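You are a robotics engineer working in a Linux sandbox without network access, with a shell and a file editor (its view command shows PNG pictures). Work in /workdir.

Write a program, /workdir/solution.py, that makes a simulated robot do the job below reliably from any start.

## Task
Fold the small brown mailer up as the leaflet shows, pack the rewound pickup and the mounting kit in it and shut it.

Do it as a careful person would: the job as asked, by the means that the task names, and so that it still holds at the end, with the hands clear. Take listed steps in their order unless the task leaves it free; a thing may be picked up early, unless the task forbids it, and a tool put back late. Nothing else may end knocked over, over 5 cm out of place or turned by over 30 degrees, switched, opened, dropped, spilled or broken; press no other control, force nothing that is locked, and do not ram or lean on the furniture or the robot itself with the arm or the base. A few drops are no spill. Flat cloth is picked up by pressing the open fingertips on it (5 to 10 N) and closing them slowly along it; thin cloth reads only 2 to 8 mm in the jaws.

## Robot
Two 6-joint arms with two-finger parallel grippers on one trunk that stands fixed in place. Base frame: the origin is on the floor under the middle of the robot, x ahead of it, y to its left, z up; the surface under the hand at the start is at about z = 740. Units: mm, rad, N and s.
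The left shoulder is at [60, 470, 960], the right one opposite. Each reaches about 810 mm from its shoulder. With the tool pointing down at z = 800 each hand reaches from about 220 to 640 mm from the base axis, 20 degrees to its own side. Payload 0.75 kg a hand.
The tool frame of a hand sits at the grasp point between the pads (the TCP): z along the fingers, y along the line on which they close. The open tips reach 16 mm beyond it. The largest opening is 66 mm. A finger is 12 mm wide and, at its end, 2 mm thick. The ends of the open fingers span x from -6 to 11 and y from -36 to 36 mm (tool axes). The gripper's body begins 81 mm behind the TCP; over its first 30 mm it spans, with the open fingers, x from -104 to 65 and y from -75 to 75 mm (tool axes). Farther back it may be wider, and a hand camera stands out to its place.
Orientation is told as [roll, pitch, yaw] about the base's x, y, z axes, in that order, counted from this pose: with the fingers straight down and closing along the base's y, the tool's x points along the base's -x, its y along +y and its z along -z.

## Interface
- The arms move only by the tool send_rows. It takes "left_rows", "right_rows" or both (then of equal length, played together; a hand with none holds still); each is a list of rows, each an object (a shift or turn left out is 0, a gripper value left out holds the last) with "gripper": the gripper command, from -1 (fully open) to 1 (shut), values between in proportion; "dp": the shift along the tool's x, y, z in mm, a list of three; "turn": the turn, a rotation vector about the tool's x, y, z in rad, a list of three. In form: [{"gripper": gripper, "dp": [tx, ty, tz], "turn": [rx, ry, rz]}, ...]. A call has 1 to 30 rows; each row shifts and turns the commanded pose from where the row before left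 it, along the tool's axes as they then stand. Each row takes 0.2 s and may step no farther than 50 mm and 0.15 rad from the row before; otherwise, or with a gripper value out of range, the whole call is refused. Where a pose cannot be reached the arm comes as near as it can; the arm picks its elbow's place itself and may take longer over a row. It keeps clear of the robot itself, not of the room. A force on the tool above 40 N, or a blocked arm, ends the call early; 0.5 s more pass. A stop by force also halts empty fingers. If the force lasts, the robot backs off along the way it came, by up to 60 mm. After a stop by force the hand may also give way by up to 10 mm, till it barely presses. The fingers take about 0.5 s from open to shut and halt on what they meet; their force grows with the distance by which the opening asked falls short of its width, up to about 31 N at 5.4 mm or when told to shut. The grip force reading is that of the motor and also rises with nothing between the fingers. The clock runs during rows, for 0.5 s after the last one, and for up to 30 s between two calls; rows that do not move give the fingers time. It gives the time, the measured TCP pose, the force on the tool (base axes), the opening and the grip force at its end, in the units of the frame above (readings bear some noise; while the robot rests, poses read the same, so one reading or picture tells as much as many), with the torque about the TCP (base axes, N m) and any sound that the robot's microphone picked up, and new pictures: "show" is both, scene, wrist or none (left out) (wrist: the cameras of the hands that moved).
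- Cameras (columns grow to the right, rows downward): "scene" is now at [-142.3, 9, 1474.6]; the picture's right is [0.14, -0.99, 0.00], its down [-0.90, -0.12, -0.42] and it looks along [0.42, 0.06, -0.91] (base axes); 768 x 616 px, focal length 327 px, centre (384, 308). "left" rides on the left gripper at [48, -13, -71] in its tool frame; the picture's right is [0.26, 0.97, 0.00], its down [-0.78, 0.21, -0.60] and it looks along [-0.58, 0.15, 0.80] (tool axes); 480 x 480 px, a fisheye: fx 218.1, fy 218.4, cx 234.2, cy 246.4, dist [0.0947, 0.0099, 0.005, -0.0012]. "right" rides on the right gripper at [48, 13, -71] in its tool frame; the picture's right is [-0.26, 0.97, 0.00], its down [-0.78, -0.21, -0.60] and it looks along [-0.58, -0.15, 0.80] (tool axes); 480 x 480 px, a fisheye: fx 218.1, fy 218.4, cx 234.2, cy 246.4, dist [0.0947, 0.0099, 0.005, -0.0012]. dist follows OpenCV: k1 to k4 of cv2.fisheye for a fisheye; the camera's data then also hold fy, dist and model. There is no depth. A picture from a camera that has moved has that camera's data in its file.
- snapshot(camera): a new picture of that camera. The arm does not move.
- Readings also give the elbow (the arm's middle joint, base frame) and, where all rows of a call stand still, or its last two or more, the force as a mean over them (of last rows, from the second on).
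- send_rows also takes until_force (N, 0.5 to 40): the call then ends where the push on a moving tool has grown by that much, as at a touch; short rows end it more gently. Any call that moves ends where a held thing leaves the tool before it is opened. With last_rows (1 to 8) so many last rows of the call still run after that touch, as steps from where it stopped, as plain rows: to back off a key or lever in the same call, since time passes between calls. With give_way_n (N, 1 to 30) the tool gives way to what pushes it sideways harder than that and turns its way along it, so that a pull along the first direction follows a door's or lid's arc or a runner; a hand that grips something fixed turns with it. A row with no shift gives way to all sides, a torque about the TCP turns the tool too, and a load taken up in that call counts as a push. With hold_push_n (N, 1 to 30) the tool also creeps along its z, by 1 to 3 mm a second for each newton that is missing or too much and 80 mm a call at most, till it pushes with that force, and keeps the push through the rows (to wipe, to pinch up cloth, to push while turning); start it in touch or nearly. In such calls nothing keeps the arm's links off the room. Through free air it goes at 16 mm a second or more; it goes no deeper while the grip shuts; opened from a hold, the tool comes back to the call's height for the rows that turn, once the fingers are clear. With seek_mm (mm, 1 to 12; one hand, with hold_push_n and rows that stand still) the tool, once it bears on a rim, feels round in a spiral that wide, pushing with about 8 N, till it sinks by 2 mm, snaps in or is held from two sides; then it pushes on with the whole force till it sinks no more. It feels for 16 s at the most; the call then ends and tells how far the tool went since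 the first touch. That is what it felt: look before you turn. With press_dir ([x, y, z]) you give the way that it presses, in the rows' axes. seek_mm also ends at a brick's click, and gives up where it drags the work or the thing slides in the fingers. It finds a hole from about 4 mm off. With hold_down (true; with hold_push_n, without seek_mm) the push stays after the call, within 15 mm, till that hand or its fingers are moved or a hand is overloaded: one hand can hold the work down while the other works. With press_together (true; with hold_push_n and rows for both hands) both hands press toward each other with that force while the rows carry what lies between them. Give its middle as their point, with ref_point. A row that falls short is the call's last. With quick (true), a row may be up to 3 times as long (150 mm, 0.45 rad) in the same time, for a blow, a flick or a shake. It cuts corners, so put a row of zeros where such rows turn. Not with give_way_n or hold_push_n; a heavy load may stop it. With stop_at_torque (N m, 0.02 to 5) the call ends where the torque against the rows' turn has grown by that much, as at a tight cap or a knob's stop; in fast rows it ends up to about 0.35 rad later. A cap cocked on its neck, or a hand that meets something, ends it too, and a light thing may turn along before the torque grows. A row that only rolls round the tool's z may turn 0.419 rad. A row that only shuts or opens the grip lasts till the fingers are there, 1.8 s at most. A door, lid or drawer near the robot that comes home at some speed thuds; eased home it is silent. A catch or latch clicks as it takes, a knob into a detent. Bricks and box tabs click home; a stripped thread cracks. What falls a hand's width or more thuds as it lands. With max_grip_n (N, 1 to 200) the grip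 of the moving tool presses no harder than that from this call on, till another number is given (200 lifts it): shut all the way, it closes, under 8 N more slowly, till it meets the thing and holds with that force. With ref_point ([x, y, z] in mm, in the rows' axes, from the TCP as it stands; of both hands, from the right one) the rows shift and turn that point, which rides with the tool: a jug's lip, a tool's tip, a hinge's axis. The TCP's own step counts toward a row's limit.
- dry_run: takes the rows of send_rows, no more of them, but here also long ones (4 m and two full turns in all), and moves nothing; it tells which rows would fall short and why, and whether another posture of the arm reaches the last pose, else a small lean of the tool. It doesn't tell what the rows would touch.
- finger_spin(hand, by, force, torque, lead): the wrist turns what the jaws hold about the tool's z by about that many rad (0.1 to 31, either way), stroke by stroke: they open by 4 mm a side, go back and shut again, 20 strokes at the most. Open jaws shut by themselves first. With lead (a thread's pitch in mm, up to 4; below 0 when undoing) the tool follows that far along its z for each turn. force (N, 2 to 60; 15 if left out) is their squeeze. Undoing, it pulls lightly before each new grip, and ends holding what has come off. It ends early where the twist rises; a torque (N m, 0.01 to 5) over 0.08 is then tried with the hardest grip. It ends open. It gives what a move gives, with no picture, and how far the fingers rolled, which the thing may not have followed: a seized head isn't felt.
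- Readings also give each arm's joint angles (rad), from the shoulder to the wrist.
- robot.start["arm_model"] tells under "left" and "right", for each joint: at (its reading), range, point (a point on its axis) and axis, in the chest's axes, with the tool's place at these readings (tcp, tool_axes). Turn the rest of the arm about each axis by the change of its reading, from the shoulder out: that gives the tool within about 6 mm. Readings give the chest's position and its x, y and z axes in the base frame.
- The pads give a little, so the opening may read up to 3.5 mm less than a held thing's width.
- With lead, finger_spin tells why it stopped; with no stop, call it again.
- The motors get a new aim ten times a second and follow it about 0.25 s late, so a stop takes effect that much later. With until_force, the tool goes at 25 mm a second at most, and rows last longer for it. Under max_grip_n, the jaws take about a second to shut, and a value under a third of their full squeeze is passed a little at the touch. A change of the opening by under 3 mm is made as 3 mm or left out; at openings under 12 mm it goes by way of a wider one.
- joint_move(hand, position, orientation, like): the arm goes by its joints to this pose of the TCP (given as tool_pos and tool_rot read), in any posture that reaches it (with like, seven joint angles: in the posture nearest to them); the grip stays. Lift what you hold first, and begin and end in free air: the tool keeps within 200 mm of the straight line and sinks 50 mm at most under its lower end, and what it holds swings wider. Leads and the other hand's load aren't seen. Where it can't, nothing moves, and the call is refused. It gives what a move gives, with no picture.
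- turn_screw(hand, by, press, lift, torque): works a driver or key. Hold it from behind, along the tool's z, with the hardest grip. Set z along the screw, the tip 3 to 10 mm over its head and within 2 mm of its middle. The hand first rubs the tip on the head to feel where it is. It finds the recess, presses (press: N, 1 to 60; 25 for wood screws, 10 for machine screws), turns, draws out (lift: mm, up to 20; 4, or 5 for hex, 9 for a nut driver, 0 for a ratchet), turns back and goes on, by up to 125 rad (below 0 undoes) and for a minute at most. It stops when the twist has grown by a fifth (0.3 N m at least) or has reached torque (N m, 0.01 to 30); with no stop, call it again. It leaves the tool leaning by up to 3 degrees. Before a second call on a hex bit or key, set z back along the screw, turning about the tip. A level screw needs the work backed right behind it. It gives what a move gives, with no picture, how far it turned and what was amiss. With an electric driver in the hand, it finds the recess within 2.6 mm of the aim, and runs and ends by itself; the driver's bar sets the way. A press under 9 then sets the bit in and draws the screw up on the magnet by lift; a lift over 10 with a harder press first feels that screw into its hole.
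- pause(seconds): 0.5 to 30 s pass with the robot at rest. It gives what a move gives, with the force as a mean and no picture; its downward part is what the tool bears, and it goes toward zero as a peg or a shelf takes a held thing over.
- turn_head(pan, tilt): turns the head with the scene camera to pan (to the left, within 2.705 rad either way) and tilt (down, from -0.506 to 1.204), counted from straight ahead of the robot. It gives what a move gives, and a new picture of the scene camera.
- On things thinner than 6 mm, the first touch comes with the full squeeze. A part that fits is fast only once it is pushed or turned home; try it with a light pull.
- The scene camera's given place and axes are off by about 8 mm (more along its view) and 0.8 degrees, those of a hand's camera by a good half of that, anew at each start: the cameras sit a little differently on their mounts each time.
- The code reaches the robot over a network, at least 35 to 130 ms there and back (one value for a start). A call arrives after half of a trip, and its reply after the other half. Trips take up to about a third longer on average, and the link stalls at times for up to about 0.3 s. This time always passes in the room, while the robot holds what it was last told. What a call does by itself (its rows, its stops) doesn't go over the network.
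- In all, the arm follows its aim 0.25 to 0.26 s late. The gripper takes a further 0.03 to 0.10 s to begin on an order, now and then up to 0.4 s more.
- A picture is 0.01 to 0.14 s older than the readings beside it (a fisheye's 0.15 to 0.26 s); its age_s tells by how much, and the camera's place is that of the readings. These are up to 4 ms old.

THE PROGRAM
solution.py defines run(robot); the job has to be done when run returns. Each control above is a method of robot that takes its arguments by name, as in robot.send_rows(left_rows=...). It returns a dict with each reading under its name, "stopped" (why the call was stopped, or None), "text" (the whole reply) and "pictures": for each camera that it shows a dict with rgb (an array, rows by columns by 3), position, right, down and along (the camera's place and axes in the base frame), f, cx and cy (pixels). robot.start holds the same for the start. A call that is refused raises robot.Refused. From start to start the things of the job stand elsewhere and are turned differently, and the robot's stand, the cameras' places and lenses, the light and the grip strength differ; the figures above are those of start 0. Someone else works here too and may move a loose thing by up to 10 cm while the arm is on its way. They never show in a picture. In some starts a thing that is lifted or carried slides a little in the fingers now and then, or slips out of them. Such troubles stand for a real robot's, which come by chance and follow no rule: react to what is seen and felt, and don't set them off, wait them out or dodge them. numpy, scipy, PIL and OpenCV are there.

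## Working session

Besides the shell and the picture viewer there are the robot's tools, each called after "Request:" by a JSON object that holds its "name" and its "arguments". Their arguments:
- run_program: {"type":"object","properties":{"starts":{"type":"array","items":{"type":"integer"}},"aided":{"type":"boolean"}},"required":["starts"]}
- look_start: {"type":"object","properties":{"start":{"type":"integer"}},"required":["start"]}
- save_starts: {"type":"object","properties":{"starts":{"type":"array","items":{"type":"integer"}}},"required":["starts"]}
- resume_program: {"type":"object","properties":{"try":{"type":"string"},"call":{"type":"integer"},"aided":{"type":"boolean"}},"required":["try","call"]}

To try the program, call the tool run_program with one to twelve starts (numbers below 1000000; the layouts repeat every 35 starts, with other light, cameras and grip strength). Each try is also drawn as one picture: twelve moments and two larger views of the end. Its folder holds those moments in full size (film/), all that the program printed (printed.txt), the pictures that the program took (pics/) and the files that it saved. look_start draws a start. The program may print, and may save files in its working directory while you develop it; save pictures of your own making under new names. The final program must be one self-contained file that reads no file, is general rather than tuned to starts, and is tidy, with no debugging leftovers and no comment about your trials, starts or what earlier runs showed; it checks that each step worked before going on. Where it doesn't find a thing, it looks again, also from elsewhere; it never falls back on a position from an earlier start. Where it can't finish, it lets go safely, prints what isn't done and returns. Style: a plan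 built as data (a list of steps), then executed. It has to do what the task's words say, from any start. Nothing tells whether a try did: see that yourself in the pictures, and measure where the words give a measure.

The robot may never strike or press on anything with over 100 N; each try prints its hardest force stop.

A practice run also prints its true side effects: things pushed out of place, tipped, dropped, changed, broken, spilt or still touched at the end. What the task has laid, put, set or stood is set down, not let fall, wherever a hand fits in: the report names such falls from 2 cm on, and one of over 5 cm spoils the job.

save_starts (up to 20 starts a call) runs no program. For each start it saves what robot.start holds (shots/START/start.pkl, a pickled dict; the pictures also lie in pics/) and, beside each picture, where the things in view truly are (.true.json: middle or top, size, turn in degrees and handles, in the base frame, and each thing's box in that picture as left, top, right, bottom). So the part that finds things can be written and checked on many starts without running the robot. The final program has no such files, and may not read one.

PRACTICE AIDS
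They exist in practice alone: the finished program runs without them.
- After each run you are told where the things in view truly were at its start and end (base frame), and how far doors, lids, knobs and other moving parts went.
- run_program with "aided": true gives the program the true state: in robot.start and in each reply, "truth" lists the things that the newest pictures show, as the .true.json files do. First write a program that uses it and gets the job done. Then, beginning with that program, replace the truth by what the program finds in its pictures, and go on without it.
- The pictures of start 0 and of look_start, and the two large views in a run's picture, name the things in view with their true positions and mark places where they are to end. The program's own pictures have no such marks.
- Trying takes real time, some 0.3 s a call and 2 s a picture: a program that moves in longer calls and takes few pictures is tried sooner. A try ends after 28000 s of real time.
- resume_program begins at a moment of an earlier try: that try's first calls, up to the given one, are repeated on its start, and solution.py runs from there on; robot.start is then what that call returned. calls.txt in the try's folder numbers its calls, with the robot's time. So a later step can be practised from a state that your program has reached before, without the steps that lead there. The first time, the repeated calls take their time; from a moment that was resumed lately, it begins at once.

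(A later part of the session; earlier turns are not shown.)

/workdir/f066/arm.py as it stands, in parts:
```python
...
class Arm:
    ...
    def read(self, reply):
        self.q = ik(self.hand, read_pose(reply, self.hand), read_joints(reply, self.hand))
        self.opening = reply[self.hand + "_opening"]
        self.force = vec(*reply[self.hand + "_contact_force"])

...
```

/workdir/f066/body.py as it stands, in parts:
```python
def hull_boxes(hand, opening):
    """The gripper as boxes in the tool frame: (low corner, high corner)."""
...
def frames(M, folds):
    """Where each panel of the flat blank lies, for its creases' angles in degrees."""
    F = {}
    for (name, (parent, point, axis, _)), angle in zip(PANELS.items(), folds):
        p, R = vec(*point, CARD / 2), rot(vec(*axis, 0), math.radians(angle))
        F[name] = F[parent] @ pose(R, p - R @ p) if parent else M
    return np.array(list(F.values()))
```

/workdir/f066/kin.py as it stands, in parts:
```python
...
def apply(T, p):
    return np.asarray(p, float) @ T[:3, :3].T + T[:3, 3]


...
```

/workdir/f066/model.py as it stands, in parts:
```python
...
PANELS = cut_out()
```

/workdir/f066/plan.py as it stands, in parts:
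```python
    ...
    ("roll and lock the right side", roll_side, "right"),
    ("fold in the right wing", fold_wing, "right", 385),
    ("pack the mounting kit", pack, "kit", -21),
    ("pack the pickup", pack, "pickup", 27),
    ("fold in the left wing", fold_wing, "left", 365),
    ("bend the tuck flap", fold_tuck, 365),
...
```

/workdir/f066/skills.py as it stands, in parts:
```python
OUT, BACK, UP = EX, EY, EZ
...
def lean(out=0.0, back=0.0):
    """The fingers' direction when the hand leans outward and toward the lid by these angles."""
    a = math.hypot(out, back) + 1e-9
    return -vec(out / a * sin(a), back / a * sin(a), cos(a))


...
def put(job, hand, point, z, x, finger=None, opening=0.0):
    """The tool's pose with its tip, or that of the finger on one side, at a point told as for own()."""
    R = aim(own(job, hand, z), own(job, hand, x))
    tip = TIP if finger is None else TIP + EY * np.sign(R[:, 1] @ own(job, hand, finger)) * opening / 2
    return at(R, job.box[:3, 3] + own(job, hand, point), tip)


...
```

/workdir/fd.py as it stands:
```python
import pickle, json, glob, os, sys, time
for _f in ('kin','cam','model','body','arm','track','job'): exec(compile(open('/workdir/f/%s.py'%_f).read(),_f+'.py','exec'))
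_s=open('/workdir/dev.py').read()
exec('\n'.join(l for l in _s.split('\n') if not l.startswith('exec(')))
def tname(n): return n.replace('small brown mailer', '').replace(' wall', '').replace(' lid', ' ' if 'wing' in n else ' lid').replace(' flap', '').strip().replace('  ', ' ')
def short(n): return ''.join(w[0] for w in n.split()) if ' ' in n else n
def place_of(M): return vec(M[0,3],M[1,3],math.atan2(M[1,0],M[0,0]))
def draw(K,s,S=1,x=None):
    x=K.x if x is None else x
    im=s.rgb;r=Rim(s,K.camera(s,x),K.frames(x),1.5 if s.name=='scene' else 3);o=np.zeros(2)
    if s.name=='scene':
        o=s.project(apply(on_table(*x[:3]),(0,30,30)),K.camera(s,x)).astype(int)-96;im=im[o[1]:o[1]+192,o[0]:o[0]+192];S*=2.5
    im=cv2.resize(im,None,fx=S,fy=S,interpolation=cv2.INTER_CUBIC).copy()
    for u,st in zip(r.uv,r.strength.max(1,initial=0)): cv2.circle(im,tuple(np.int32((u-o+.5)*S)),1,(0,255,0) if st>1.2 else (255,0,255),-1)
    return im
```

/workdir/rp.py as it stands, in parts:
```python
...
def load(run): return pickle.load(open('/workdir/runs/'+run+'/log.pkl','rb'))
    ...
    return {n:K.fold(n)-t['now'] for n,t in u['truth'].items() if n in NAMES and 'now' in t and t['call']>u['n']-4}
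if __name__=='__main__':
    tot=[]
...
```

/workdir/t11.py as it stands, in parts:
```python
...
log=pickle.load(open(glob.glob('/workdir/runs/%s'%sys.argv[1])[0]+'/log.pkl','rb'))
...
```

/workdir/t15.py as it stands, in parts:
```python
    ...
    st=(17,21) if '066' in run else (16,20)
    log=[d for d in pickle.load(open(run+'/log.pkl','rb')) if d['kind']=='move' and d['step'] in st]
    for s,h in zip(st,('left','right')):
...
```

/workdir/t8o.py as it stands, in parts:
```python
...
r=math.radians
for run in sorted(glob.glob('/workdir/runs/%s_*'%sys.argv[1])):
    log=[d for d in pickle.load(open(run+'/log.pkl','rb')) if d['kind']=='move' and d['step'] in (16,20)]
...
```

```bash
cd /workdir && cat > t16.py <<'E'
exec(open('/workdir/fd.py').read())
import re,collections
E=[]
for run in sorted(glob.glob('/workdir/runs/066_*'))+sorted(glob.glob('/workdir/runs/063_*')):
    big=[]
    for l in open(run+'/out.txt'):
        m=re.match(r'\s+(\d+) (ready:5|park:3|scoop:6|hold_down:11|raise_wall:17|fold_ear:18|square_wall:14|crease_top:7|seat_side:3|fold_wing:\d+|viewp\S+|calibrate:\d+|overview:\d+) (\w) at .* err (\S+) (\S+) (\S+) F',l)
        if m:
            e=np.linalg.norm([float(x) for x in m.groups()[3:]]); E.append((m[2],e))
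            if e>5.5 and not m[2].startswith('fold_wing'): big.append('%s%s:%s=%.0f'%(m[3],m[1],m[2].split(':')[0],e))
    print(run[-11:],' '.join(big[:9]))
D=collections.defaultdict(list)
for k,e in E: D[k].append(e)
for k,v in D.items(): print(k,len(v),np.round(np.percentile(v,[50,90,97]),1))
E
python3 t16.py
```

```text
066_start41 l27:calibrate=69 l32:park=97 r51:calibrate=53 r59:park=203 r124:calibrate=71 r129:park=150 l151:calibrate=85 r405:ready=26 r674:ready=39
066_start42 l27:calibrate=86 l32:park=126 r54:calibrate=102 r59:park=169 r111:calibrate=71 r116:park=151 l138:calibrate=132 r391:ready=26 r606:ready=40
066_start47 l27:calibrate=44 l32:park=72 r51:calibrate=35 r59:park=202 r126:calibrate=63 r131:park=132 l153:calibrate=66 r440:ready=25
066_start48 l27:calibrate=127 l32:park=106 r51:calibrate=25 r59:park=224 r137:calibrate=40 r142:park=137 l164:calibrate=78 r605:ready=29 r761:ready=38
066_start49 l27:calibrate=77 l32:park=102 r54:calibrate=97 r59:park=219 r111:calibrate=98 r116:park=181 l138:calibrate=97
066_start52 l27:calibrate=46 l32:park=72 r51:calibrate=15 r58:park=224 r131:calibrate=40 r136:park=138 l158:calibrate=94 l454:ready=6 r515:ready=27
066_start55 l27:calibrate=136 l32:park=106 r51:calibrate=45 r58:park=201 r136:calibrate=74 r141:park=167 l163:calibrate=66
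066_start56 l27:calibrate=57 l32:park=72 r54:calibrate=45 r61:park=200 r126:calibrate=84 r131:park=153 l153:calibrate=50 r416:ready=25 r642:park=8
066_start58 l27:calibrate=126 l32:park=106 r51:calibrate=9 r58:park=204 r123:calibrate=61 r128:park=152 l150:calibrate=98 l282:ready=11 l289:fold_ear=12
066_start59 l27:calibrate=70 l32:park=88 r51:calibrate=46 r58:park=184 r110:calibrate=42 r115:park=136 l137:calibrate=47 l298:ready=6 r453:ready=29
066_start60 l27:calibrate=87 l32:park=88 r51:calibrate=45 r59:park=201 r124:calibrate=76 r129:park=180 l151:calibrate=68 r502:ready=25 r672:ready=41
066_start79 l27:calibrate=108 l32:park=100 r51:calibrate=38 r58:park=199 r123:calibrate=39 r128:park=150 l150:calibrate=47 l314:ready=6 r393:ready=28
063_start35 l27:calibrate=78 l32:park=88 r51:calibrate=47 r58:park=200 r123:calibrate=74 r128:park=136 l150:calibrate=79 r410:ready=28 r436:ready=6
063_start37 l27:calibrate=89 l32:park=129 r51:calibrate=89 r58:park=186 r136:calibrate=71 r141:park=148 l163:calibrate=80 r438:ready=22 r603:ready=40
063_start39 l27:calibrate=76 l32:park=80 r51:calibrate=56 r59:park=198 r124:calibrate=87 r129:park=151 l151:calibrate=100 r388:ready=27 l491:park=6
063_start41 l27:calibrate=68 l32:park=97 r51:calibrate=53 r59:park=203 r124:calibrate=71 r129:park=148 l151:calibrate=88 r406:ready=24
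063_start43 l27:calibrate=125 l32:park=118 r51:calibrate=60 r59:park=201 r124:calibrate=91 r129:park=151 l151:calibrate=112 r442:ready=31 r657:ready=41
063_start45 l27:calibrate=113 l32:park=114 r54:calibrate=65 r59:park=169 r124:calibrate=181 r129:park=154 l151:calibrate=132 l445:ready=6 l505:ready=9
063_start48 l27:calibrate=126 l32:park=106 r42:calibrate=6 r51:calibrate=26 r59:park=222 r137:calibrate=43 r142:park=135 l155:calibrate=8 l164:calibrate=93
063_start49 l27:calibrate=77 l32:park=103 r54:calibrate=96 r59:park=217 r111:calibrate=99 r116:park=180 l138:calibrate=96 r402:ready=24
063_start50 l27:calibrate=100 l32:park=119 r54:calibrate=118 r59:park=226 l103:park=7 r124:calibrate=83 r129:park=163 l151:calibrate=81 r390:ready=25
063_start51 l27:calibrate=65 l32:park=91 r51:calibrate=14 r58:park=220 r136:calibrate=98 r141:park=181 l163:calibrate=92 r423:ready=26
063_start54 l27:calibrate=114 l32:park=127 r54:calibrate=89 r59:park=249 r124:calibrate=85 r129:park=163 l151:calibrate=54 r516:ready=25
063_start79 l27:calibrate=108 l32:park=95 r51:calibrate=19 r58:park=199 r123:calibrate=44 r128:park=138 l150:calibrate=47 l180:scoop=6 l329:ready=7
calibrate:11 673 [ 1.4 55.8 97.5]
park:3 201 [  3.3 185.7 218.8]
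ready:5 812 [ 2.   4.2 25.6]
hold_down:11 155 [2.  3.7 4.2]
scoop:6 110 [2.2 4.1 9.9]
raise_wall:17 48 [1.4 2.6 3. ]
fold_ear:18 88 [1.7 3.  4.2]
square_wall:14 48 [1.7 3.6 8.2]
crease_top:7 44 [1.7 3.5 4.2]
seat_side:3 78 [1.7 3.  3.7]
fold_wing:16 27 [1.7 2.9 3. ]
fold_wing:17 27 [1.7 2.4 2.4]
fold_wing:19 27 [3.2 3.8 4.2]
fold_wing:21 27 [2.  3.2 3.4]
```

```bash
cd /workdir && cat > t17.py <<'E'
exec(open('/workdir/fd.py').read())
import re,collections
C=collections.defaultdict(list)
for run in sorted(r for p in sys.argv[1:] for r in glob.glob('/workdir/runs/%s_*'%p)):
    for d in pickle.load(open(run+'/log.pkl','rb')):
        if d['kind']=='move':
            for l in d['text'].split('\n'):
                if l.startswith(('left','right')) and not l.startswith(('left_','right_')) and 'joints allow' not in l:
                    C[(d['step'],d['where'],re.sub(r'[\d.]+','#',l)[:130])].append(run[-11:-8]+run[-2:]+':%d '%d['n']+' '.join(re.findall(r'short by (\S+ mm and \S+)',l)))
for k,v in sorted(C.items()): print(k,len(v),v[:4])
E
python3 t17.py 063 066 | cut -c1-330
```

```text
(12, 'fold_ear:19', "left hand out of reach, approached as far as the arm can: row # (row #: the arm would meet the robot's body; short by # mm and # r") 1 ['06658:278 10.0 mm and 0.0']
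```

```bash
cd /workdir && cat fd.py | head -30; cat > t18.py <<'E'
exec(open('/workdir/fd.py').read())
from scipy.spatial import cKDTree
class J: box=np.eye(4)
def pts(h,T,op,which):
    out=[]
    for lo,hi in hull_boxes(h,op)[which]:
        g=np.array(np.meshgrid(*[np.linspace(l,u,max(2,int((u-l)/2.5))) for l,u in zip(lo,hi)])).reshape(3,-1).T
        out.append(apply(T,g))
    return np.vstack(out)
import cv2
def panel_pts(names,folds):
    F=frames(np.eye(4),[folds.get(n,0) for n in PANELS]); out=[]
    for n,T in zip(PANELS,F):
        if n in names:
            o=np.array(PANELS[n][3],np.float32); g=np.array(np.meshgrid(np.arange(o[:,0].min(),o[:,0].max()+.1,1.5),np.arange(o[:,1].min(),o[:,1].max()+.1,1.5))).reshape(2,-1).T
            g=np.array([p for p in g if cv2.pointPolygonTest(o,tuple(map(float,p)),False)>=0])
            for z in (0,3): out.append(apply(T,np.c_[g,np.full(len(g),z)]))
    return cKDTree(np.vstack(out))
folds={'back':90,'front':90,'lid':1}
lid=panel_pts(('lid','tuck','back','left wing','right wing'),folds); front=panel_pts(('front',),folds)
def check(W,Yf):
    prev=None
    for w in W:
        res=[]
        for t in ((0.5,1) if prev else (1,)):
            v=np.array(w)*t+(np.array(prev) if prev else 0)*(1-t); X,z,out,fr,op=v
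            T=put(J,'right',(X,Yf(fr),z),lean(out,-fr),-BACK,-OUT,op)
            b,f=pts('right',T,op,slice(0,4)),pts('right',T,op,slice(4,99))
            res.append('body-lid %.0f fing-lid %.0f body-front %.0f fing-front %.0f'%(lid.query(b)[0].min(),lid.query(f)[0].min(),front.query(b)[0].min(),front.query(f)[0].min()))
        print(w,' | '.join(res)); prev=w
    print()
if __name__=='__main__':
  check([(92, 62, 35, 0, 40), (75, 66, 35, 3, 40), (62, 68, 32, 6, 38), (55, 62, 24, 10, 36),(53, 50, 14, 14, 36), (53, 35, 6, 20, 36), (53, 14, 0, 26, 36),(75,10,-3,26,9)],lambda f:f/5)
  check([(92, 62, 35, 0, 40), (75, 66, 35, 6, 40), (62, 68, 32, 12, 38), (55, 62, 24, 19, 36),(53, 50, 14, 25, 36), (53, 35, 6, 28, 36), (53, 20, 0, 28, 36),(75,8,-3,28,9)],lambda f:f/12)
E
python3 t18.py
```

```text
import pickle, json, glob, os, sys, time
for _f in ('kin','cam','model','body','arm','track','job'): exec(compile(open('/workdir/f/%s.py'%_f).read(),_f+'.py','exec'))
_s=open('/workdir/dev.py').read()
exec('\n'.join(l for l in _s.split('\n') if not l.startswith('exec(')))
def tname(n): return n.replace('small brown mailer', '').replace(' wall', '').replace(' lid', ' ' if 'wing' in n else ' lid').replace(' flap', '').strip().replace('  ', ' ')
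def short(n): return ''.join(w[0] for w in n.split()) if ' ' in n else n
def place_of(M): return vec(M[0,3],M[1,3],math.atan2(M[1,0],M[0,0]))
def draw(K,s,S=1,x=None):
    x=K.x if x is None else x
    im=s.rgb;r=Rim(s,K.camera(s,x),K.frames(x),1.5 if s.name=='scene' else 3);o=np.zeros(2)
    if s.name=='scene':
        o=s.project(apply(on_table(*x[:3]),(0,30,30)),K.camera(s,x)).astype(int)-96;im=im[o[1]:o[1]+192,o[0]:o[0]+192];S*=2.5
    im=cv2.resize(im,None,fx=S,fy=S,interpolation=cv2.INTER_CUBIC).copy()
    for u,st in zip(r.uv,r.strength.max(1,initial=0)): cv2.circle(im,tuple(np.int32((u-o+.5)*S)),1,(0,255,0) if st>1.2 else (255,0,255),-1)
    return imTraceback (most recent call last):
  File "/workdir/t18.py", line 33, in <module>
    check([(92, 62, 35, 0, 40), (75, 66, 35, 3, 40), (62, 68, 32, 6, 38), (55, 62, 24, 10, 36),(53, 50, 14, 14, 36), (53, 35, 6, 20, 36), (53, 14, 0, 26, 36),(75,10,-3,26,9)],lambda f:f/5)
    ~~~~~^^^^^^^^^^^^^^^^^^^^^^^^^^^^^^^^^^^^^^^^^^^^^^^^^^^^^^^^^^^^^^^^^^^^^^^^^^^^^^^^^^^^^^^^^^^^^^^^^^^^^^^^^^^^^^^^^^^^^^^^^^^^^^^^^^^^^^^^^^^^^^^^^^^^^^^^^^^^^^^^^^^^^^^^^^^^^^^^^^^
  File "/workdir/t18.py", line 27, in check
    T=put(J,'right',(X,Yf(fr),z),lean(out,-fr),-BACK,-OUT,op)
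      ^^^
NameError: name 'put' is not defined. Did you mean: 'out'?
```

```bash
cd /workdir && sed -i "1a exec(open('/workdir/f/skills.py').read())" t18.py && python3 t18.py
```

```text
(92, 62, 35, 0, 40) body-lid 23 fing-lid 32 body-front 93 fing-front 45
(75, 66, 35, 3, 40) body-lid 22 fing-lid 34 body-front 88 fing-front 44 | body-lid 22 fing-lid 35 body-front 84 fing-front 44
(62, 68, 32, 6, 38) body-lid 19 fing-lid 37 body-front 80 fing-front 44 | body-lid 18 fing-lid 38 body-front 76 fing-front 44
(55, 62, 24, 10, 36) body-lid 21 fing-lid 40 body-front 71 fing-front 43 | body-lid 24 fing-lid 42 body-front 67 fing-front 41
(53, 50, 14, 14, 36) body-lid 22 fing-lid 42 body-front 61 fing-front 39 | body-lid 14 fing-lid 41 body-front 55 fing-front 36
(53, 35, 6, 20, 36) body-lid 6 fing-lid 41 body-front 47 fing-front 31 | body-lid 0 fing-lid 40 body-front 39 fing-front 27
(53, 14, 0, 26, 36) body-lid 0 fing-lid 40 body-front 28 fing-front 18 | body-lid 0 fing-lid 39 body-front 17 fing-front 11
(75, 10, -3, 26, 9) body-lid 0 fing-lid 39 body-front 15 fing-front 8 | body-lid 0 fing-lid 39 body-front 12 fing-front 5

(92, 62, 35, 0, 40) body-lid 23 fing-lid 32 body-front 93 fing-front 45
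(75, 66, 35, 6, 40) body-lid 24 fing-lid 35 body-front 87 fing-front 44 | body-lid 26 fing-lid 39 body-front 81 fing-front 43
(62, 68, 32, 12, 38) body-lid 26 fing-lid 42 body-front 76 fing-front 43 | body-lid 28 fing-lid 43 body-front 71 fing-front 43
(55, 62, 24, 19, 36) body-lid 34 fing-lid 43 body-front 65 fing-front 40 | body-lid 36 fing-lid 43 body-front 59 fing-front 36
(53, 50, 14, 25, 36) body-lid 31 fing-lid 43 body-front 52 fing-front 33 | body-lid 20 fing-lid 42 body-front 46 fing-front 28
(53, 35, 6, 28, 36) body-lid 10 fing-lid 42 body-front 40 fing-front 24 | body-lid 3 fing-lid 42 body-front 34 fing-front 18
(53, 20, 0, 28, 36) body-lid 3 fing-lid 42 body-front 28 fing-front 12 | body-lid 3 fing-lid 42 body-front 22 fing-front 9
(75, 8, -3, 28, 9) body-lid 3 fing-lid 42 body-front 17 fing-front 6 | body-lid 3 fing-lid 42 body-front 11 fing-front 1
```

```bash
cd /workdir && ./sh_ 066_start47 590 700 150; ls runs/066_start47 runs/066_start47/film
```

```text
  591 fold_wing:21 r at 142 20 131 err -0 0 0 F -6 13 -7 op 0 | rw=91 | 387 23 -87 
  592 ready:5 r at 188 -10 121 err -1 0 1 F -0 2 -6 op 0 | | 387 23 -87 
L 595 fold_wing:23 sr share 0.93 off -0.1 -0.4 -0.2° lt 70/87~4 li 106/93~3
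  596 slide_box:5 l at -37 -51 49 err 1 1 1 F -9 -8 7 op 2 | | 384 1 -89 
  597 slide_box:6 l at -37 -51 49 err 1 0 0 F 0 -1 9 op 2 | | 384 0 -89 
  598 ready:5 r at 189 -13 121 err -1 1 1 F -8 12 -4 op 0 | | 384 0 -89 
  599 let_go:3 l at -37 -51 49 err -0 0 0 F -0 -1 1 op 2 | | 384 0 -89 
  600 let_go:4 l at -37 -51 50 err 0 0 0 F -0 -1 0 op 14 | | 384 0 -89 
  601 let_go:5 l at -107 -50 138 err 1 0 -1 F 9 9 -7 op 14 | | 384 1 -89 
  602 park:3 l at -480 -47 189 err 0 2 -1 F -0 12 -1 op 66 | | 384 1 -89 
L 605 pack:7 sr share 0.94 off -0.8 0.0 0.0° lt 70/87~3
  606 park:3 r at 479 -56 190 err -1 3 0 F -0 13 -0 op 66 | | 384 1 -89 
S 608 find:5 kit scene fit 0.60 at 392 -379 2 off -1 4 1 age 0
  609 grasp:13 r at 379 5 89 err -0 0 1 F 3 -14 1 op 66 | | 384 1 -89 
S 611 grasp:14 kit right fit 0.67 at 390 -380 1 off -3 2 -0 age 0
  612 grasp:17 r at 382 3 16 err 1 1 -0 F -1 4 5 op 62 | | 384 1 -89 
  613 grasp:18 r at 381 4 12 err -0 1 8 F 4 -13 23 op 62 | | 384 1 -89 
  614 grasp:22 r at 382 2 13 err 1 -0 -1 F -3 11 -8 op 62 | | 384 1 -89 
  615 grasp:25 r at 383 2 14 err 2 -1 0 F -2 9 -2 op 39 | | 384 1 -89 
  616 carry:1 r at 381 4 88 err 0 1 -0 F 1 -2 -9 op 39 | | 384 1 -89 
  617 carry:1 r at 130 -45 90 err 0 0 -0 F -13 8 -5 op 39 | | 384 1 -89 
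  618 carry:1 r at -21 -46 88 err 1 -1 -0 F 19 -8 0 op 39 | | 384 1 -89 
  619 carry:1 r at -21 -1 86 err 1 -1 -0 F 21 -10 -1 op 39 | | 384 1 -89 
  620 carry:1 r at -21 4 19 err 1 -0 -0 F 14 -7 4 op 39 | | 384 1 -89 
  621 carry:1 r at -21 4 8 err -0 1 4 F 19 -11 8 op 39 | | 385 2 -89 
  622 release:2 r at -21 3 8 err 0 0 4 F 15 -8 1 op 49 | | 385 2 -89 
  623 release:3 r at -21 3 29 err 0 0 0 F -15 8 -8 op 49 | | 385 2 -89 
  624 pack:32 r at -21 -11 75 err 0 -0 -1 F -19 10 -6 op 49 | | 385 2 -89 
S 626 peer_into_box:2 kit right fit 0.64 at 387 22 0 off 1 0 0 age 0
  627 pack:34 r at 130 -45 90 err -0 1 -0 F -14 8 -4 op 49 | | 385 2 -89 
  628 ready:5 r at 191 -11 119 err 1 -0 -1 F -7 11 -4 op 49 | | 385 2 -89 
L 631 pack:7 sr share 0.93 off -0.8 0.0 -0.1° lt 69/87~3
  632 park:3 r at 481 -59 190 err 0 1 0 F 1 13 -2 op 66 | | 385 2 -89 
S 634 find:5 pickup scene fit 0.80 at 402 -256 -4 off -1 1 2 age 0
  635 grasp:13 r at 390 8 131 err 132 -6 51 F 4 -11 1 op 44 | | 385 2 -89 
S 638 grasp:14 pickup right fit 0.83 at 401 -258 -5 off -1 -1 1 age 0
  639 grasp:17 r at 259 15 12 err -1 1 4 F -0 -2 11 op 40 | | 385 2 -89 
  640 grasp:18 r at 257 20 12 err -3 6 16 F 11 -18 32 op 41 | | 385 2 -89 
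XX 640 the fingers came down on the pickup
  646 stand_down:8 r at 256 20 12 err -0 0 0 F -2 -1 2 op 40 | | 385 2 -89 
  647 stand_down:9 r at 256 22 13 err -0 1 1 F -3 3 -1 op 48 | | 385 2 -89 
  648 stand_down:10 r at 255 -7 95 err 0 1 -1 F -8 10 -7 op 48 | | 385 2 -89 
  650 ready:5 r at 190 -10 119 err 1 0 -1 F 6 -12 0 op 48 | | 385 2 -89 
L 653 pack:7 sr share 0.94 off -0.8 -0.2 -0.2° lt 69/87~3 li 109/93~3
  654 pack:10 r at 128 -44 90 err -1 1 -0 F 8 -5 4 op 40 | | 385 2 -89 
  655 pack:11 r at 27 0 85 err 1 0 -1 F 16 -9 1 op 40 | | 385 2 -89 
S 657 peer_into_box:2 pickup right fit 0.41 at 399 -29 -15 off -4 228 -9 age 0
  658 grasp:17 r at 32 14 11 err 1 0 -0 F 10 -6 5 op 40 | | 385 2 -89 
  659 grasp:18 r at 30 14 6 err -3 3 7 F 16 -11 11 op 40 | | 386 3 -89 
  660 grasp:22 r at 33 13 9 err -0 -0 -2 F -17 11 -8 op 40 | | 386 3 -89 
  661 grasp:23 r at 33 12 11 err 1 -1 0 F -20 11 -8 op 40 | | 386 3 -89 
  662 grasp:25 r at 33 12 11 err 1 -1 1 F -6 4 -8 op 0 | | 386 3 -89 
XX 662 the jaws missed the pickup
  668 release:2 r at 32 12 12 err -0 -1 2 F -17 10 -8 op 27 | | 386 3 -89 
  669 release:3 r at 32 13 34 err -0 0 -1 F 2 -1 -7 op 27 | | 386 3 -89 
  671 ready:5 r at 97 -38 120 err -0 2 -0 F -9 12 -3 op 27 | rw=73 | 415 -90 -90 
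L 674 pack:7 sr share 0.10 off -96.6 -38.4 -0.2° rw 91/73~2 lt 69/87~4 li 109/93~4
L 674 pack:7 sr share 0.94 off -1.1 -1.4 -0.5° rw 90/73~2 lt 70/87~3 li 109/93~3
  675 pack:10 r at 128 -47 90 err -1 0 -0 F -9 9 -4 op 40 | | 415 -90 -90 
  676 pack:11 r at 27 -2 86 err 1 -1 -0 F 12 -9 1 op 40 | | 415 -90 -90 
S 678 peer_into_box:2 pickup right fit 0.43 at 435 -135 43 off 31 122 49 age 0
  679 grasp:17 r at 46 18 22 err -2 2 11 F 23 -13 16 op 40 | back=85 lid=-15 | 436 -85 -110 19
!! 680 grasp:18  4 (right hand): the force on the tool passed its limit at 40 N (the readings are from after the stop); th []
  680 grasp:18 r at 44 18 21 err -4 2 22 F -13 6 2 op 39 | | 436 -84 -110 17
XX 680 a move was stopped:  4 (right hand): the force on the tool passed its limit at 40 N (the readings are from after the stop)
  686 stand_down:8 r at 45 17 21 err 0 0 -0 F 3 -2 1 op 40 | | 437 -84 -110 18
  687 stand_down:9 r at 45 19 23 err 1 2 2 F 11 -5 3 op 46 | lid=-10 | 437 -84 -110 20
  688 stand_down:10 r at 29 36 109 err 5 -3 2 F 9 -4 2 op 48 | back=89 lid=-5 | 427 -79 -110 18
runs/066_start47:
calls.txt
film
film.png
log.pkl
out.txt
pics
printed.txt
solution.py

runs/066_start47/film:
00_0s.png
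01_133s.png
02_346s.png
03_461s.png
04_640s.png
05_768s.png
06_885s.png
07_1003s.png
08_1106s.png
09_1159s.png
10_1212s.png
11_1249s.png
```

```bash
cd /workdir && cat > t19.py <<'E'
exec(open('/workdir/fd.py').read())
for run in sorted(r for p in sys.argv[1:] for r in glob.glob('/workdir/runs/%s*'%p)):
    last={};out=[]
    for d in pickle.load(open(run+'/log.pkl','rb')):
        if d['kind'] in('move','shot'):
            for n in ('order board','mounting kit','rewound pickup'):
                t=d['truth'].get(n)
                if t:
                    c=np.array(t['centre'])
                    if n not in last or np.linalg.norm(c-last[n])>4:
                        out.append('%d(s%d %s) %s %s y%.0f t%s'%(d['n'],d['step'],d['where'][:10],n[-3:],' '.join('%.0f'%v for v in c),t['yaw'],t.get('tilt'))); last[n]=c
    print(run[-11:]); print('\n'.join(out))
E
python3 t19.py 066_start47; cat t11.py; python3 t11.py 066_start47 634 638 657; cat runs/066_start47/printed.txt | tail -5
```

```text
066_start47
1(s0 survey:2) ard 365 -20 744 y-174 t0
1(s0 survey:2) kit 369 -58 756 y-174 t0
1(s0 survey:2) kup 360 23 756 y-174 t0
70(s3 slide:7) ard 390 -293 744 y173 t0
70(s3 slide:7) kit 386 -334 756 y177 t0
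70(s3 slide:7) kup 395 -249 756 y173 t0
71(s3 slide:7) ard 394 -338 744 y172 t0
71(s3 slide:7) kit 390 -381 756 y179 t0
71(s3 slide:7) kup 400 -294 756 y172 t0
495(s21 crease_top) kup 400 -258 756 y174 t0
615(s23 grasp:25) kit 389 -385 756 y-179 t0
616(s23 carry:1) kit 391 -383 831 y-179 t0
617(s23 carry:1) kit 339 -131 833 y0 t1
618(s23 carry:1) kit 337 20 831 y1 t1
619(s23 carry:1) kit 382 19 829 y1 t1
620(s23 carry:1) kit 386 20 762 y1 t1
621(s23 carry:1) kit 387 21 751 y0 t0
659(s24 grasp:18) kit 389 25 751 y1 t0
671(s24 ready:5) kit 416 -67 751 y-1 t0
679(s24 grasp:17) kit 465 -72 760 y-19 t19
688(s24 stand_down) kit 457 -66 760 y-21 t18
exec(open('/workdir/fd.py').read())
log=pickle.load(open(glob.glob('/workdir/runs/%s'%sys.argv[1])[0]+'/log.pkl','rb'))
ims=[]
for d in log:
    if d['kind']=='shot' and d['n'] in map(int,sys.argv[2:]):
        im=d['pic']['rgb']
        if d['name']=='scene': im=cv2.resize(im[60:300,264:504],(480,480),interpolation=cv2.INTER_CUBIC)
        ims.append(im)
rows=[np.hstack(ims[i:i+3]+[ims[0]*0]*(3-len(ims[i:i+3]))) for i in range(0,len(ims),3)]
cv2.imwrite('/workdir/v/p.png',np.vstack(rows)[...,::-1])
```

View /workdir/v/p.png

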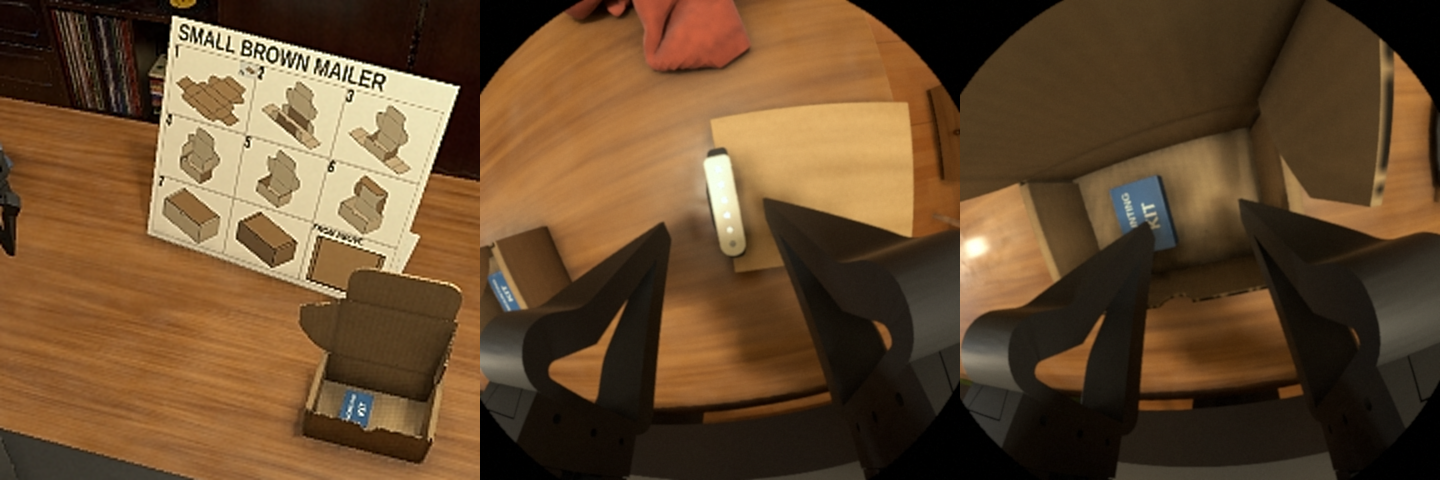

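```bash
cd /workdir && ./sh_ 066_start47 488 498 150; python3 t19.py 066 063 | grep -E 'start|\(s(1[0-9]|2[0-2]) ' | grep -v 'carry\|grasp'
```

```text
  488 scoop:21 r at 140 -24 86 err 2 1 -1 F 1 -1 -9 op 42 | ri=28 ro=0 rt=-0 | 389 20 -88 
  489 ready:5 r at 192 -13 119 err 0 -0 -1 F -8 12 -4 op 42 | | 389 20 -88 
L 492 scoop:23 sr share 0.97 off -0.5 -0.4 0.2° ri 24/28~3 rfe 89/83~1 li 100/95~4
  493 crease_top:7 r at 238 -1 46 err 1 -1 -2 F -2 3 4 op 0 | | 389 20 -88 
  494 crease_top:8 r at 208 0 7 err 1 0 -1 F 4 -10 7 op 0 | | 389 20 -88 
  495 crease_top:9 r at 101 -2 67 err 1 -0 -1 F 6 -7 4 op 0 | rfe=88 ro=75 rt=3 | 389 21 -88 
  496 crease_top:10 r at 85 -3 72 err 1 -1 -0 F 7 -9 7 op 0 | ro=87 | 389 21 -88 
  497 ws r at 79 -2 71 err 3 1 3 F 15 -12 11 op 0 | rbe=90 ri=32 ro=90 rt=12 | 390 22 -87 
  498 ws r at 70 -2 70 err 1 4 8 F 11 -9 11 op 0 | ri=43 rt=43 | 391 23 -86 
063_start35
063_start37
063_start39
063_start41
063_start43
063_start45
063_start48
063_start49
457(s20 crease_top) kit 368 -277 756 y49 t0
063_start50
063_start51
063_start54
063_start79
066_start41
066_start42
066_start47
495(s21 crease_top) kup 400 -258 756 y174 t0
066_start48
066_start49
066_start52
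066_start55
066_start56
066_start58
066_start59
066_start60
066_start79
```

```bash
cd /workdir && cat runs/06[36]_*/out.txt runs/059_*/out.txt | grep '^S' | awk '{k=$3" "$4" "$5; a[k]=a[k]" "$7} END{for(k in a) print k, a[k]}' | sort | cut -c1-260; cat runs/06[36]_*/out.txt | grep -E '^S' | awk '{ if ($12=="off" && ($13^2+$14^2>36)) print }' | head -20; grep -h 'grasp:18' runs/06[36]_*/out.txt | awk '{print $7}' | tr '\n' ' '
```

```text
find:5 board scene  0.72 0.73 0.76 0.78 0.74 0.91 0.91 0.93 0.94 0.93 0.78 0.80 0.87 0.88 0.82 0.77 0.77 0.86 0.77 0.75 0.83 0.85 0.77 0.75 0.76 0.84 0.82 0.74 0.71 0.70 0.79 0.77 0.78 0.86 0.70 0.72 0.82 0.84 0.74 0.70 0.70 0.83 0.75 0.75 0.77 0.73 0.72 0.80 
find:5 kit scene  0.44 0.47 0.44 0.46 0.50 0.56 0.47 0.51 0.52 0.44 0.45 0.48 0.55 0.50 0.50 0.51 0.42 0.42 0.47 0.46 0.49 0.48 0.54 0.60 0.48 0.52 0.55 0.56 0.62 0.42 0.45 0.46 0.45 0.49 0.45 0.52 0.42 0.42 0.46 0.43 0.54 0.51 0.45 0.56 0.60 0.44 0.42 0.49 0.
find:5 pickup scene  0.71 0.71 0.74 0.74 0.81 0.80 0.71 0.81 0.80 0.73 0.70 0.82 0.84 0.79 0.77 0.81 0.72 0.80 0.71 0.70 0.76 0.76 0.79 0.80 0.82 0.80 0.84 0.84 0.85 0.78 0.77 0.77 0.82 0.80 0.75 0.75 0.80 0.76 0.83 0.77 0.85 0.87 0.76 0.83 0.85 0.80 0.77 0.76
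grasp:14 kit right  0.64 0.63 0.66 0.60 0.64 0.61 0.61 0.60 0.67 0.60 0.61 0.66 0.60 0.65 0.65 0.59 0.63
grasp:14 pickup right  0.89 0.88 0.90 0.87 0.87 0.87 0.86 0.88 0.83 0.84 0.89 0.89 0.90 0.89 0.87 0.89 0.84
peer_into_box:2 kit right  0.69 0.73 0.71 0.73 0.76 0.73 0.72 0.74 0.64 0.69 0.65 0.66 0.70 0.70 0.71 0.70 0.67
peer_into_box:2 pickup right  0.82 0.89 0.85 0.83 0.83 0.82 0.84 0.82 0.41 0.43 0.84 0.85 0.85 0.83 0.85 0.84 0.83 0.84
S 710 find:5 kit scene fit 0.45 at 438 -362 53 off 9 5 -0 age 0
S 713 grasp:14 kit right fit 0.64 at 437 -364 53 off 9 3 -0 age 0
S 730 peer_into_box:2 kit right fit 0.76 at 395 35 0 off 7 3 0 age 0
S 738 find:5 pickup scene fit 0.70 at 374 -314 54 off 11 3 1 age 0
S 741 grasp:14 pickup right fit 0.87 at 374 -314 51 off 11 3 -2 age 0
S 833 find:5 board scene fit 0.82 at 409 -340 54 off 10 3 1 age 0
S 841 find:5 board scene fit 0.74 at 359 -271 53 off 10 2 1 age 0
S 657 peer_into_box:2 pickup right fit 0.41 at 399 -29 -15 off -4 228 -9 age 0
S 678 peer_into_box:2 pickup right fit 0.43 at 435 -135 43 off 31 122 49 age 0
11 10 11 11 10 10 10 10 11 11 12 12 11 10 10 10 12 12 6 4 21 11 11 11 12 10 10 11 10 9 10 
```

```bash
cd /workdir && ./sh_ 066_start48 222 300 120 | grep -v "scoop:18.*| |" | head -60; grep -h push_ahead runs/066_*/out.txt | grep -E '^L|:1[5-9]' | head -40
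```

```text
  222 scoop:9 l at -99 77 2 err 0 0 -0 F 6 8 3 op 66 | | 386 16 -92 
  223 scoop:10 l at -102 78 2 err -2 1 -0 F -3 -5 2 op 42 | | 386 16 -92 
  224 scoop:12 l at -102 77 2 err -6 3 1 F -15 -15 5 op 43 | | 387 15 -93 
  226 scoop:18 l at -101 78 6 err -5 4 -0 F 3 8 -7 op 43 | lbe=20 | 387 15 -93 
  227 scoop:18 l at -100 78 10 err -4 4 0 F 1 5 -8 op 42 | lbe=24 | 387 15 -93 
  228 scoop:18 l at -98 77 12 err -4 3 -1 F -4 -3 -8 op 42 | lbe=28 | 387 15 -93 
  229 scoop:18 l at -96 75 16 err -3 1 -1 F -3 -1 -7 op 42 | lbe=34 | 387 15 -93 
  230 scoop:21 l at -114 75 42 err -1 1 0 F -2 -4 -8 op 42 | lbe=15 | 387 15 -93 
  231 ready:5 l at -190 -10 122 err 0 3 2 F 7 13 -2 op 42 | | 387 15 -93 
L 234 scoop:23 sl share 0.96 off -0.1 0.1 0.0°
  235 scoop:6 l at -100 76 29 err -2 0 2 F -14 -17 2 op 66 | | 387 15 -93 
L 238 scoop:7 sl share 0.96 off -0.3 0.3 -0.0°
  239 scoop:8 l at -99 76 2 err -0 -0 2 F -4 -5 7 op 66 | | 387 15 -93 
  240 scoop:9 l at -99 76 2 err -0 -0 0 F -7 -10 1 op 66 | | 387 15 -93 
  241 scoop:10 l at -101 77 2 err -2 1 -0 F 1 3 1 op 42 | | 387 15 -93 
  242 scoop:12 l at -101 76 2 err -5 2 1 F -18 -20 5 op 43 | | 388 15 -93 
  244 scoop:18 l at -100 75 7 err -4 1 0 F -1 1 -7 op 42 | lbe=22 | 388 14 -93 
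  245 scoop:18 l at -99 76 9 err -4 2 0 F -5 -5 -8 op 42 | lbe=26 | 388 14 -93 
  246 scoop:18 l at -97 76 14 err -3 2 1 F 1 5 -8 op 42 | lbe=31 | 388 14 -94 
  247 scoop:18 l at -96 75 17 err -2 1 -1 F -2 0 -9 op 42 | lbe=34 | 388 14 -94 
  248 scoop:21 l at -114 76 45 err -0 3 3 F 9 13 -5 op 42 | lbe=15 | 388 14 -94 
  249 ready:5 l at -191 -12 121 err -1 2 1 F 7 14 -2 op 42 | | 388 14 -94 
L 252 scoop:23 sl share 0.95 off -0.2 0.2 0.3°
  253 scoop:6 l at -99 74 29 err -1 -1 2 F -14 -19 2 op 66 | | 388 14 -94 
L 256 scoop:7 sl share 0.96 off -0.4 0.4 0.2°
  257 scoop:8 l at -98 77 3 err 1 1 3 F -2 -4 4 op 66 | | 388 14 -94 
  258 scoop:9 l at -99 76 3 err -1 -1 -0 F -2 -4 1 op 66 | | 388 14 -94 
  259 scoop:10 l at -101 78 3 err -3 1 -0 F -6 -6 1 op 42 | | 388 14 -94 
  260 scoop:12 l at -101 78 2 err -6 3 0 F -17 -18 6 op 43 | | 388 14 -94 
  262 scoop:18 l at -100 78 6 err -4 3 -0 F 11 19 -6 op 43 | lbe=21 | 389 14 -94 
  263 scoop:18 l at -98 78 10 err -3 3 1 F 13 20 -7 op 42 | lbe=27 | 389 14 -94 
  264 scoop:18 l at -97 76 14 err -3 1 1 F -6 -5 -7 op 42 | lbe=30 | 389 14 -94 
  265 scoop:18 l at -95 77 17 err -2 2 -0 F 1 3 -8 op 42 | lbe=35 | 389 14 -94 
  266 scoop:21 l at -114 76 43 err -1 2 1 F 3 3 -7 op 42 | lbe=16 | 389 14 -94 
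  267 ready:5 l at -190 -9 123 err 1 3 3 F 7 15 -2 op 42 | | 389 14 -94 
L 270 scoop:23 sl share 0.95 off 0.0 0.1 -0.2°
XX 270 the ear didn't come up
  276 let_go:15 r at 110 20 65 err -1 1 -1 F -9 9 -9 op 60 | | 389 14 -94 
L 279 lift_ear:4 s share 0.96 off 0.1 0.0 -0.2°
  280 station:24 l at -102 79 29 err 0 -1 -1 F -9 -14 5 op 0 | | 389 14 -94 
  281 station:24 r at 103 78 30 err -0 -1 0 F 10 -12 4 op 0 | | 389 14 -94 
L 285 station:25 slr share 0.96 off 0.2 -0.1 -0.2°
  286 station:27 r at 102 82 6 err -1 2 4 F 10 -13 8 op 0 | lbe=-0 | 389 13 -95 
  287 station:29 r at 101 82 6 err 3 5 3 F 13 -10 15 op 0 | | 385 19 -91 
  288 station:30 r at 103 83 49 err -1 0 -1 F -0 -1 -6 op 0 | lbe=8 | 383 20 -91 
L 292 station:32 slr share 0.97 off 0.1 0.3 -0.3° lbe 13/8~3
  293 ready:5 l at -189 -6 120 err 0 2 -0 F 9 12 -4 op 0 | | 383 20 -91 
  294 ready:5 r at 190 -12 120 err 0 -2 0 F -8 10 -4 op 0 | | 383 20 -91 
  295 hold_down:11 r at 87 16 31 err -0 1 -0 F 4 -5 6 op 60 | | 383 20 -91 
L 298 hold_down:12 sl share 0.95 off 0.1 0.1 -0.3°
  299 hold_down:13 r at 68 14 8 err -1 -1 2 F 8 -8 8 op 60 | | 383 20 -91 
  300 hold_down:15 r at 68 14 8 err -0 0 -0 F -4 7 17 op 60 | | 383 20 -91 
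L 226 push_ahead:12 slr share 0.90 off -0.1 0.2 -0.1°
  229 push_ahead:15 r at 99 38 16 err -1 -0 -0 F 9 -8 7 op 0 | | 328 17 -91 
  230 push_ahead:18 r at 99 52 15 err -1 -0 -1 F 7 -11 7 op 0 | back=78 lbe=-10 | 382 16 -89 
  231 push_ahead:18 r at 101 37 14 err 1 -0 -2 F -6 12 -11 op 0 | | 383 16 -89 
  232 push_ahead:18 r at 147 26 63 err -2 1 -2 F -7 11 -9 op 0 | | 383 16 -89 
L 236 push_ahead:19 slr share 0.87 off 0.2 0.3 -0.3° lbe -1/-8~1
L 199 push_ahead:12 slr share 0.90 off 0.1 -0.5 -0.5°
  202 push_ahead:15 r at 100 37 16 err -0 -1 0 F 8 -6 6 op 0 | | 307 17 -91 
  203 push_ahead:18 r at 100 52 15 err 0 -0 -1 F 5 -12 6 op 0 | back=78 lbe=-8 | 382 16 -89 
  204 push_ahead:18 r at 100 36 16 err 0 -0 -0 F -6 11 -9 op 0 | | 382 16 -89 
  205 push_ahead:18 r at 148 26 65 err -1 1 1 F -8 10 -8 op 0 | | 382 16 -89 
L 209 push_ahead:19 slr share 0.90 off 0.2 0.0 -0.1° lbe -1/-6~1
L 237 push_ahead:12 slr share 0.91 off -0.5 -0.5 -0.3°
  240 push_ahead:15 r at 100 37 16 err 0 -0 0 F 8 -7 6 op 0 | | 322 11 -95 
  241 push_ahead:18 r at 97 51 16 err 1 0 -0 F 5 -12 7 op 0 | back=77 lbe=-7 | 382 6 -89 
  242 push_ahead:18 r at 96 35 14 err 0 -0 -2 F -5 11 -10 op 0 | | 382 6 -88 
  243 push_ahead:18 r at 145 23 63 err 0 0 -2 F -7 9 -9 op 0 | | 382 6 -88 
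L 247 push_ahead:19 slr share 0.90 off -0.5 0.3 -0.5° lbe -1/-6~1
L 199 push_ahead:12 slr share 0.96 off -0.3 -0.1 -0.4°
  202 push_ahead:15 r at 100 36 15 err -0 -2 -1 F 8 -8 7 op 0 | | 345 19 -90 
  203 push_ahead:18 r at 99 52 14 err -1 -1 -2 F 7 -11 6 op 0 | back=78 lbe=-9 | 382 19 -89 
  204 push_ahead:18 r at 99 37 14 err -1 -0 -2 F -7 12 -9 op 0 | | 382 19 -89 
  205 push_ahead:18 r at 148 26 63 err -1 1 -1 F -8 11 -10 op 0 | | 382 19 -89 
L 209 push_ahead:19 slr share 0.93 off -0.3 -0.0 -0.0° lbe -1/-7~1
L 238 push_ahead:12 slr share 0.96 off 0.0 0.3 -0.3°
  241 push_ahead:15 r at 101 38 14 err 1 -0 -2 F 8 -7 8 op 0 | | 362 17 -92 
  242 push_ahead:18 r at 99 51 14 err 1 -0 -2 F 6 -11 8 op 0 | back=80 lbe=-8 | 383 15 -89 
  243 push_ahead:18 r at 99 35 12 err -0 -1 -4 F -7 12 -11 op 0 | | 383 15 -89 
  244 push_ahead:18 r at 148 24 60 err -0 0 -5 F -9 9 -10 op 0 | | 383 15 -89 
L 248 push_ahead:19 slr share 0.92 off -0.3 0.1 -0.3° lbe -0/-6~1
L 211 push_ahead:12 slr share 0.96 off -0.2 0.3 -0.4°
  214 push_ahead:15 r at 100 37 16 err 0 -1 -0 F 8 -9 7 op 0 | | 353 16 -89 
  215 push_ahead:18 r at 101 50 15 err 0 -2 -1 F 7 -13 7 op 0 | back=82 lbe=-6 | 382 16 -89 
  216 push_ahead:18 r at 101 35 14 err 0 -1 -2 F -6 11 -11 op 0 | | 383 16 -89 
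  217 push_ahead:18 r at 148 24 63 err -1 -0 -1 F -7 11 -10 op 0 | | 383 16 -89 
L 221 push_ahead:19 slr share 0.93 off 0.1 0.5 -0.5° lbe -2/-6~1
L 229 push_ahead:12 slr share 0.97 off -0.6 -0.1 -0.1°
  232 push_ahead:15 r at 101 40 17 err 1 1 1 F 9 -7 7 op 0 | | 360 15 -93 
  233 push_ahead:18 r at 99 51 16 err 2 1 -0 F 5 -10 6 op 0 | back=80 lbe=-8 | 383 12 -89 
  234 push_ahead:18 r at 99 36 15 err 2 1 -1 F -6 10 -11 op 0 | | 383 12 -89 
```

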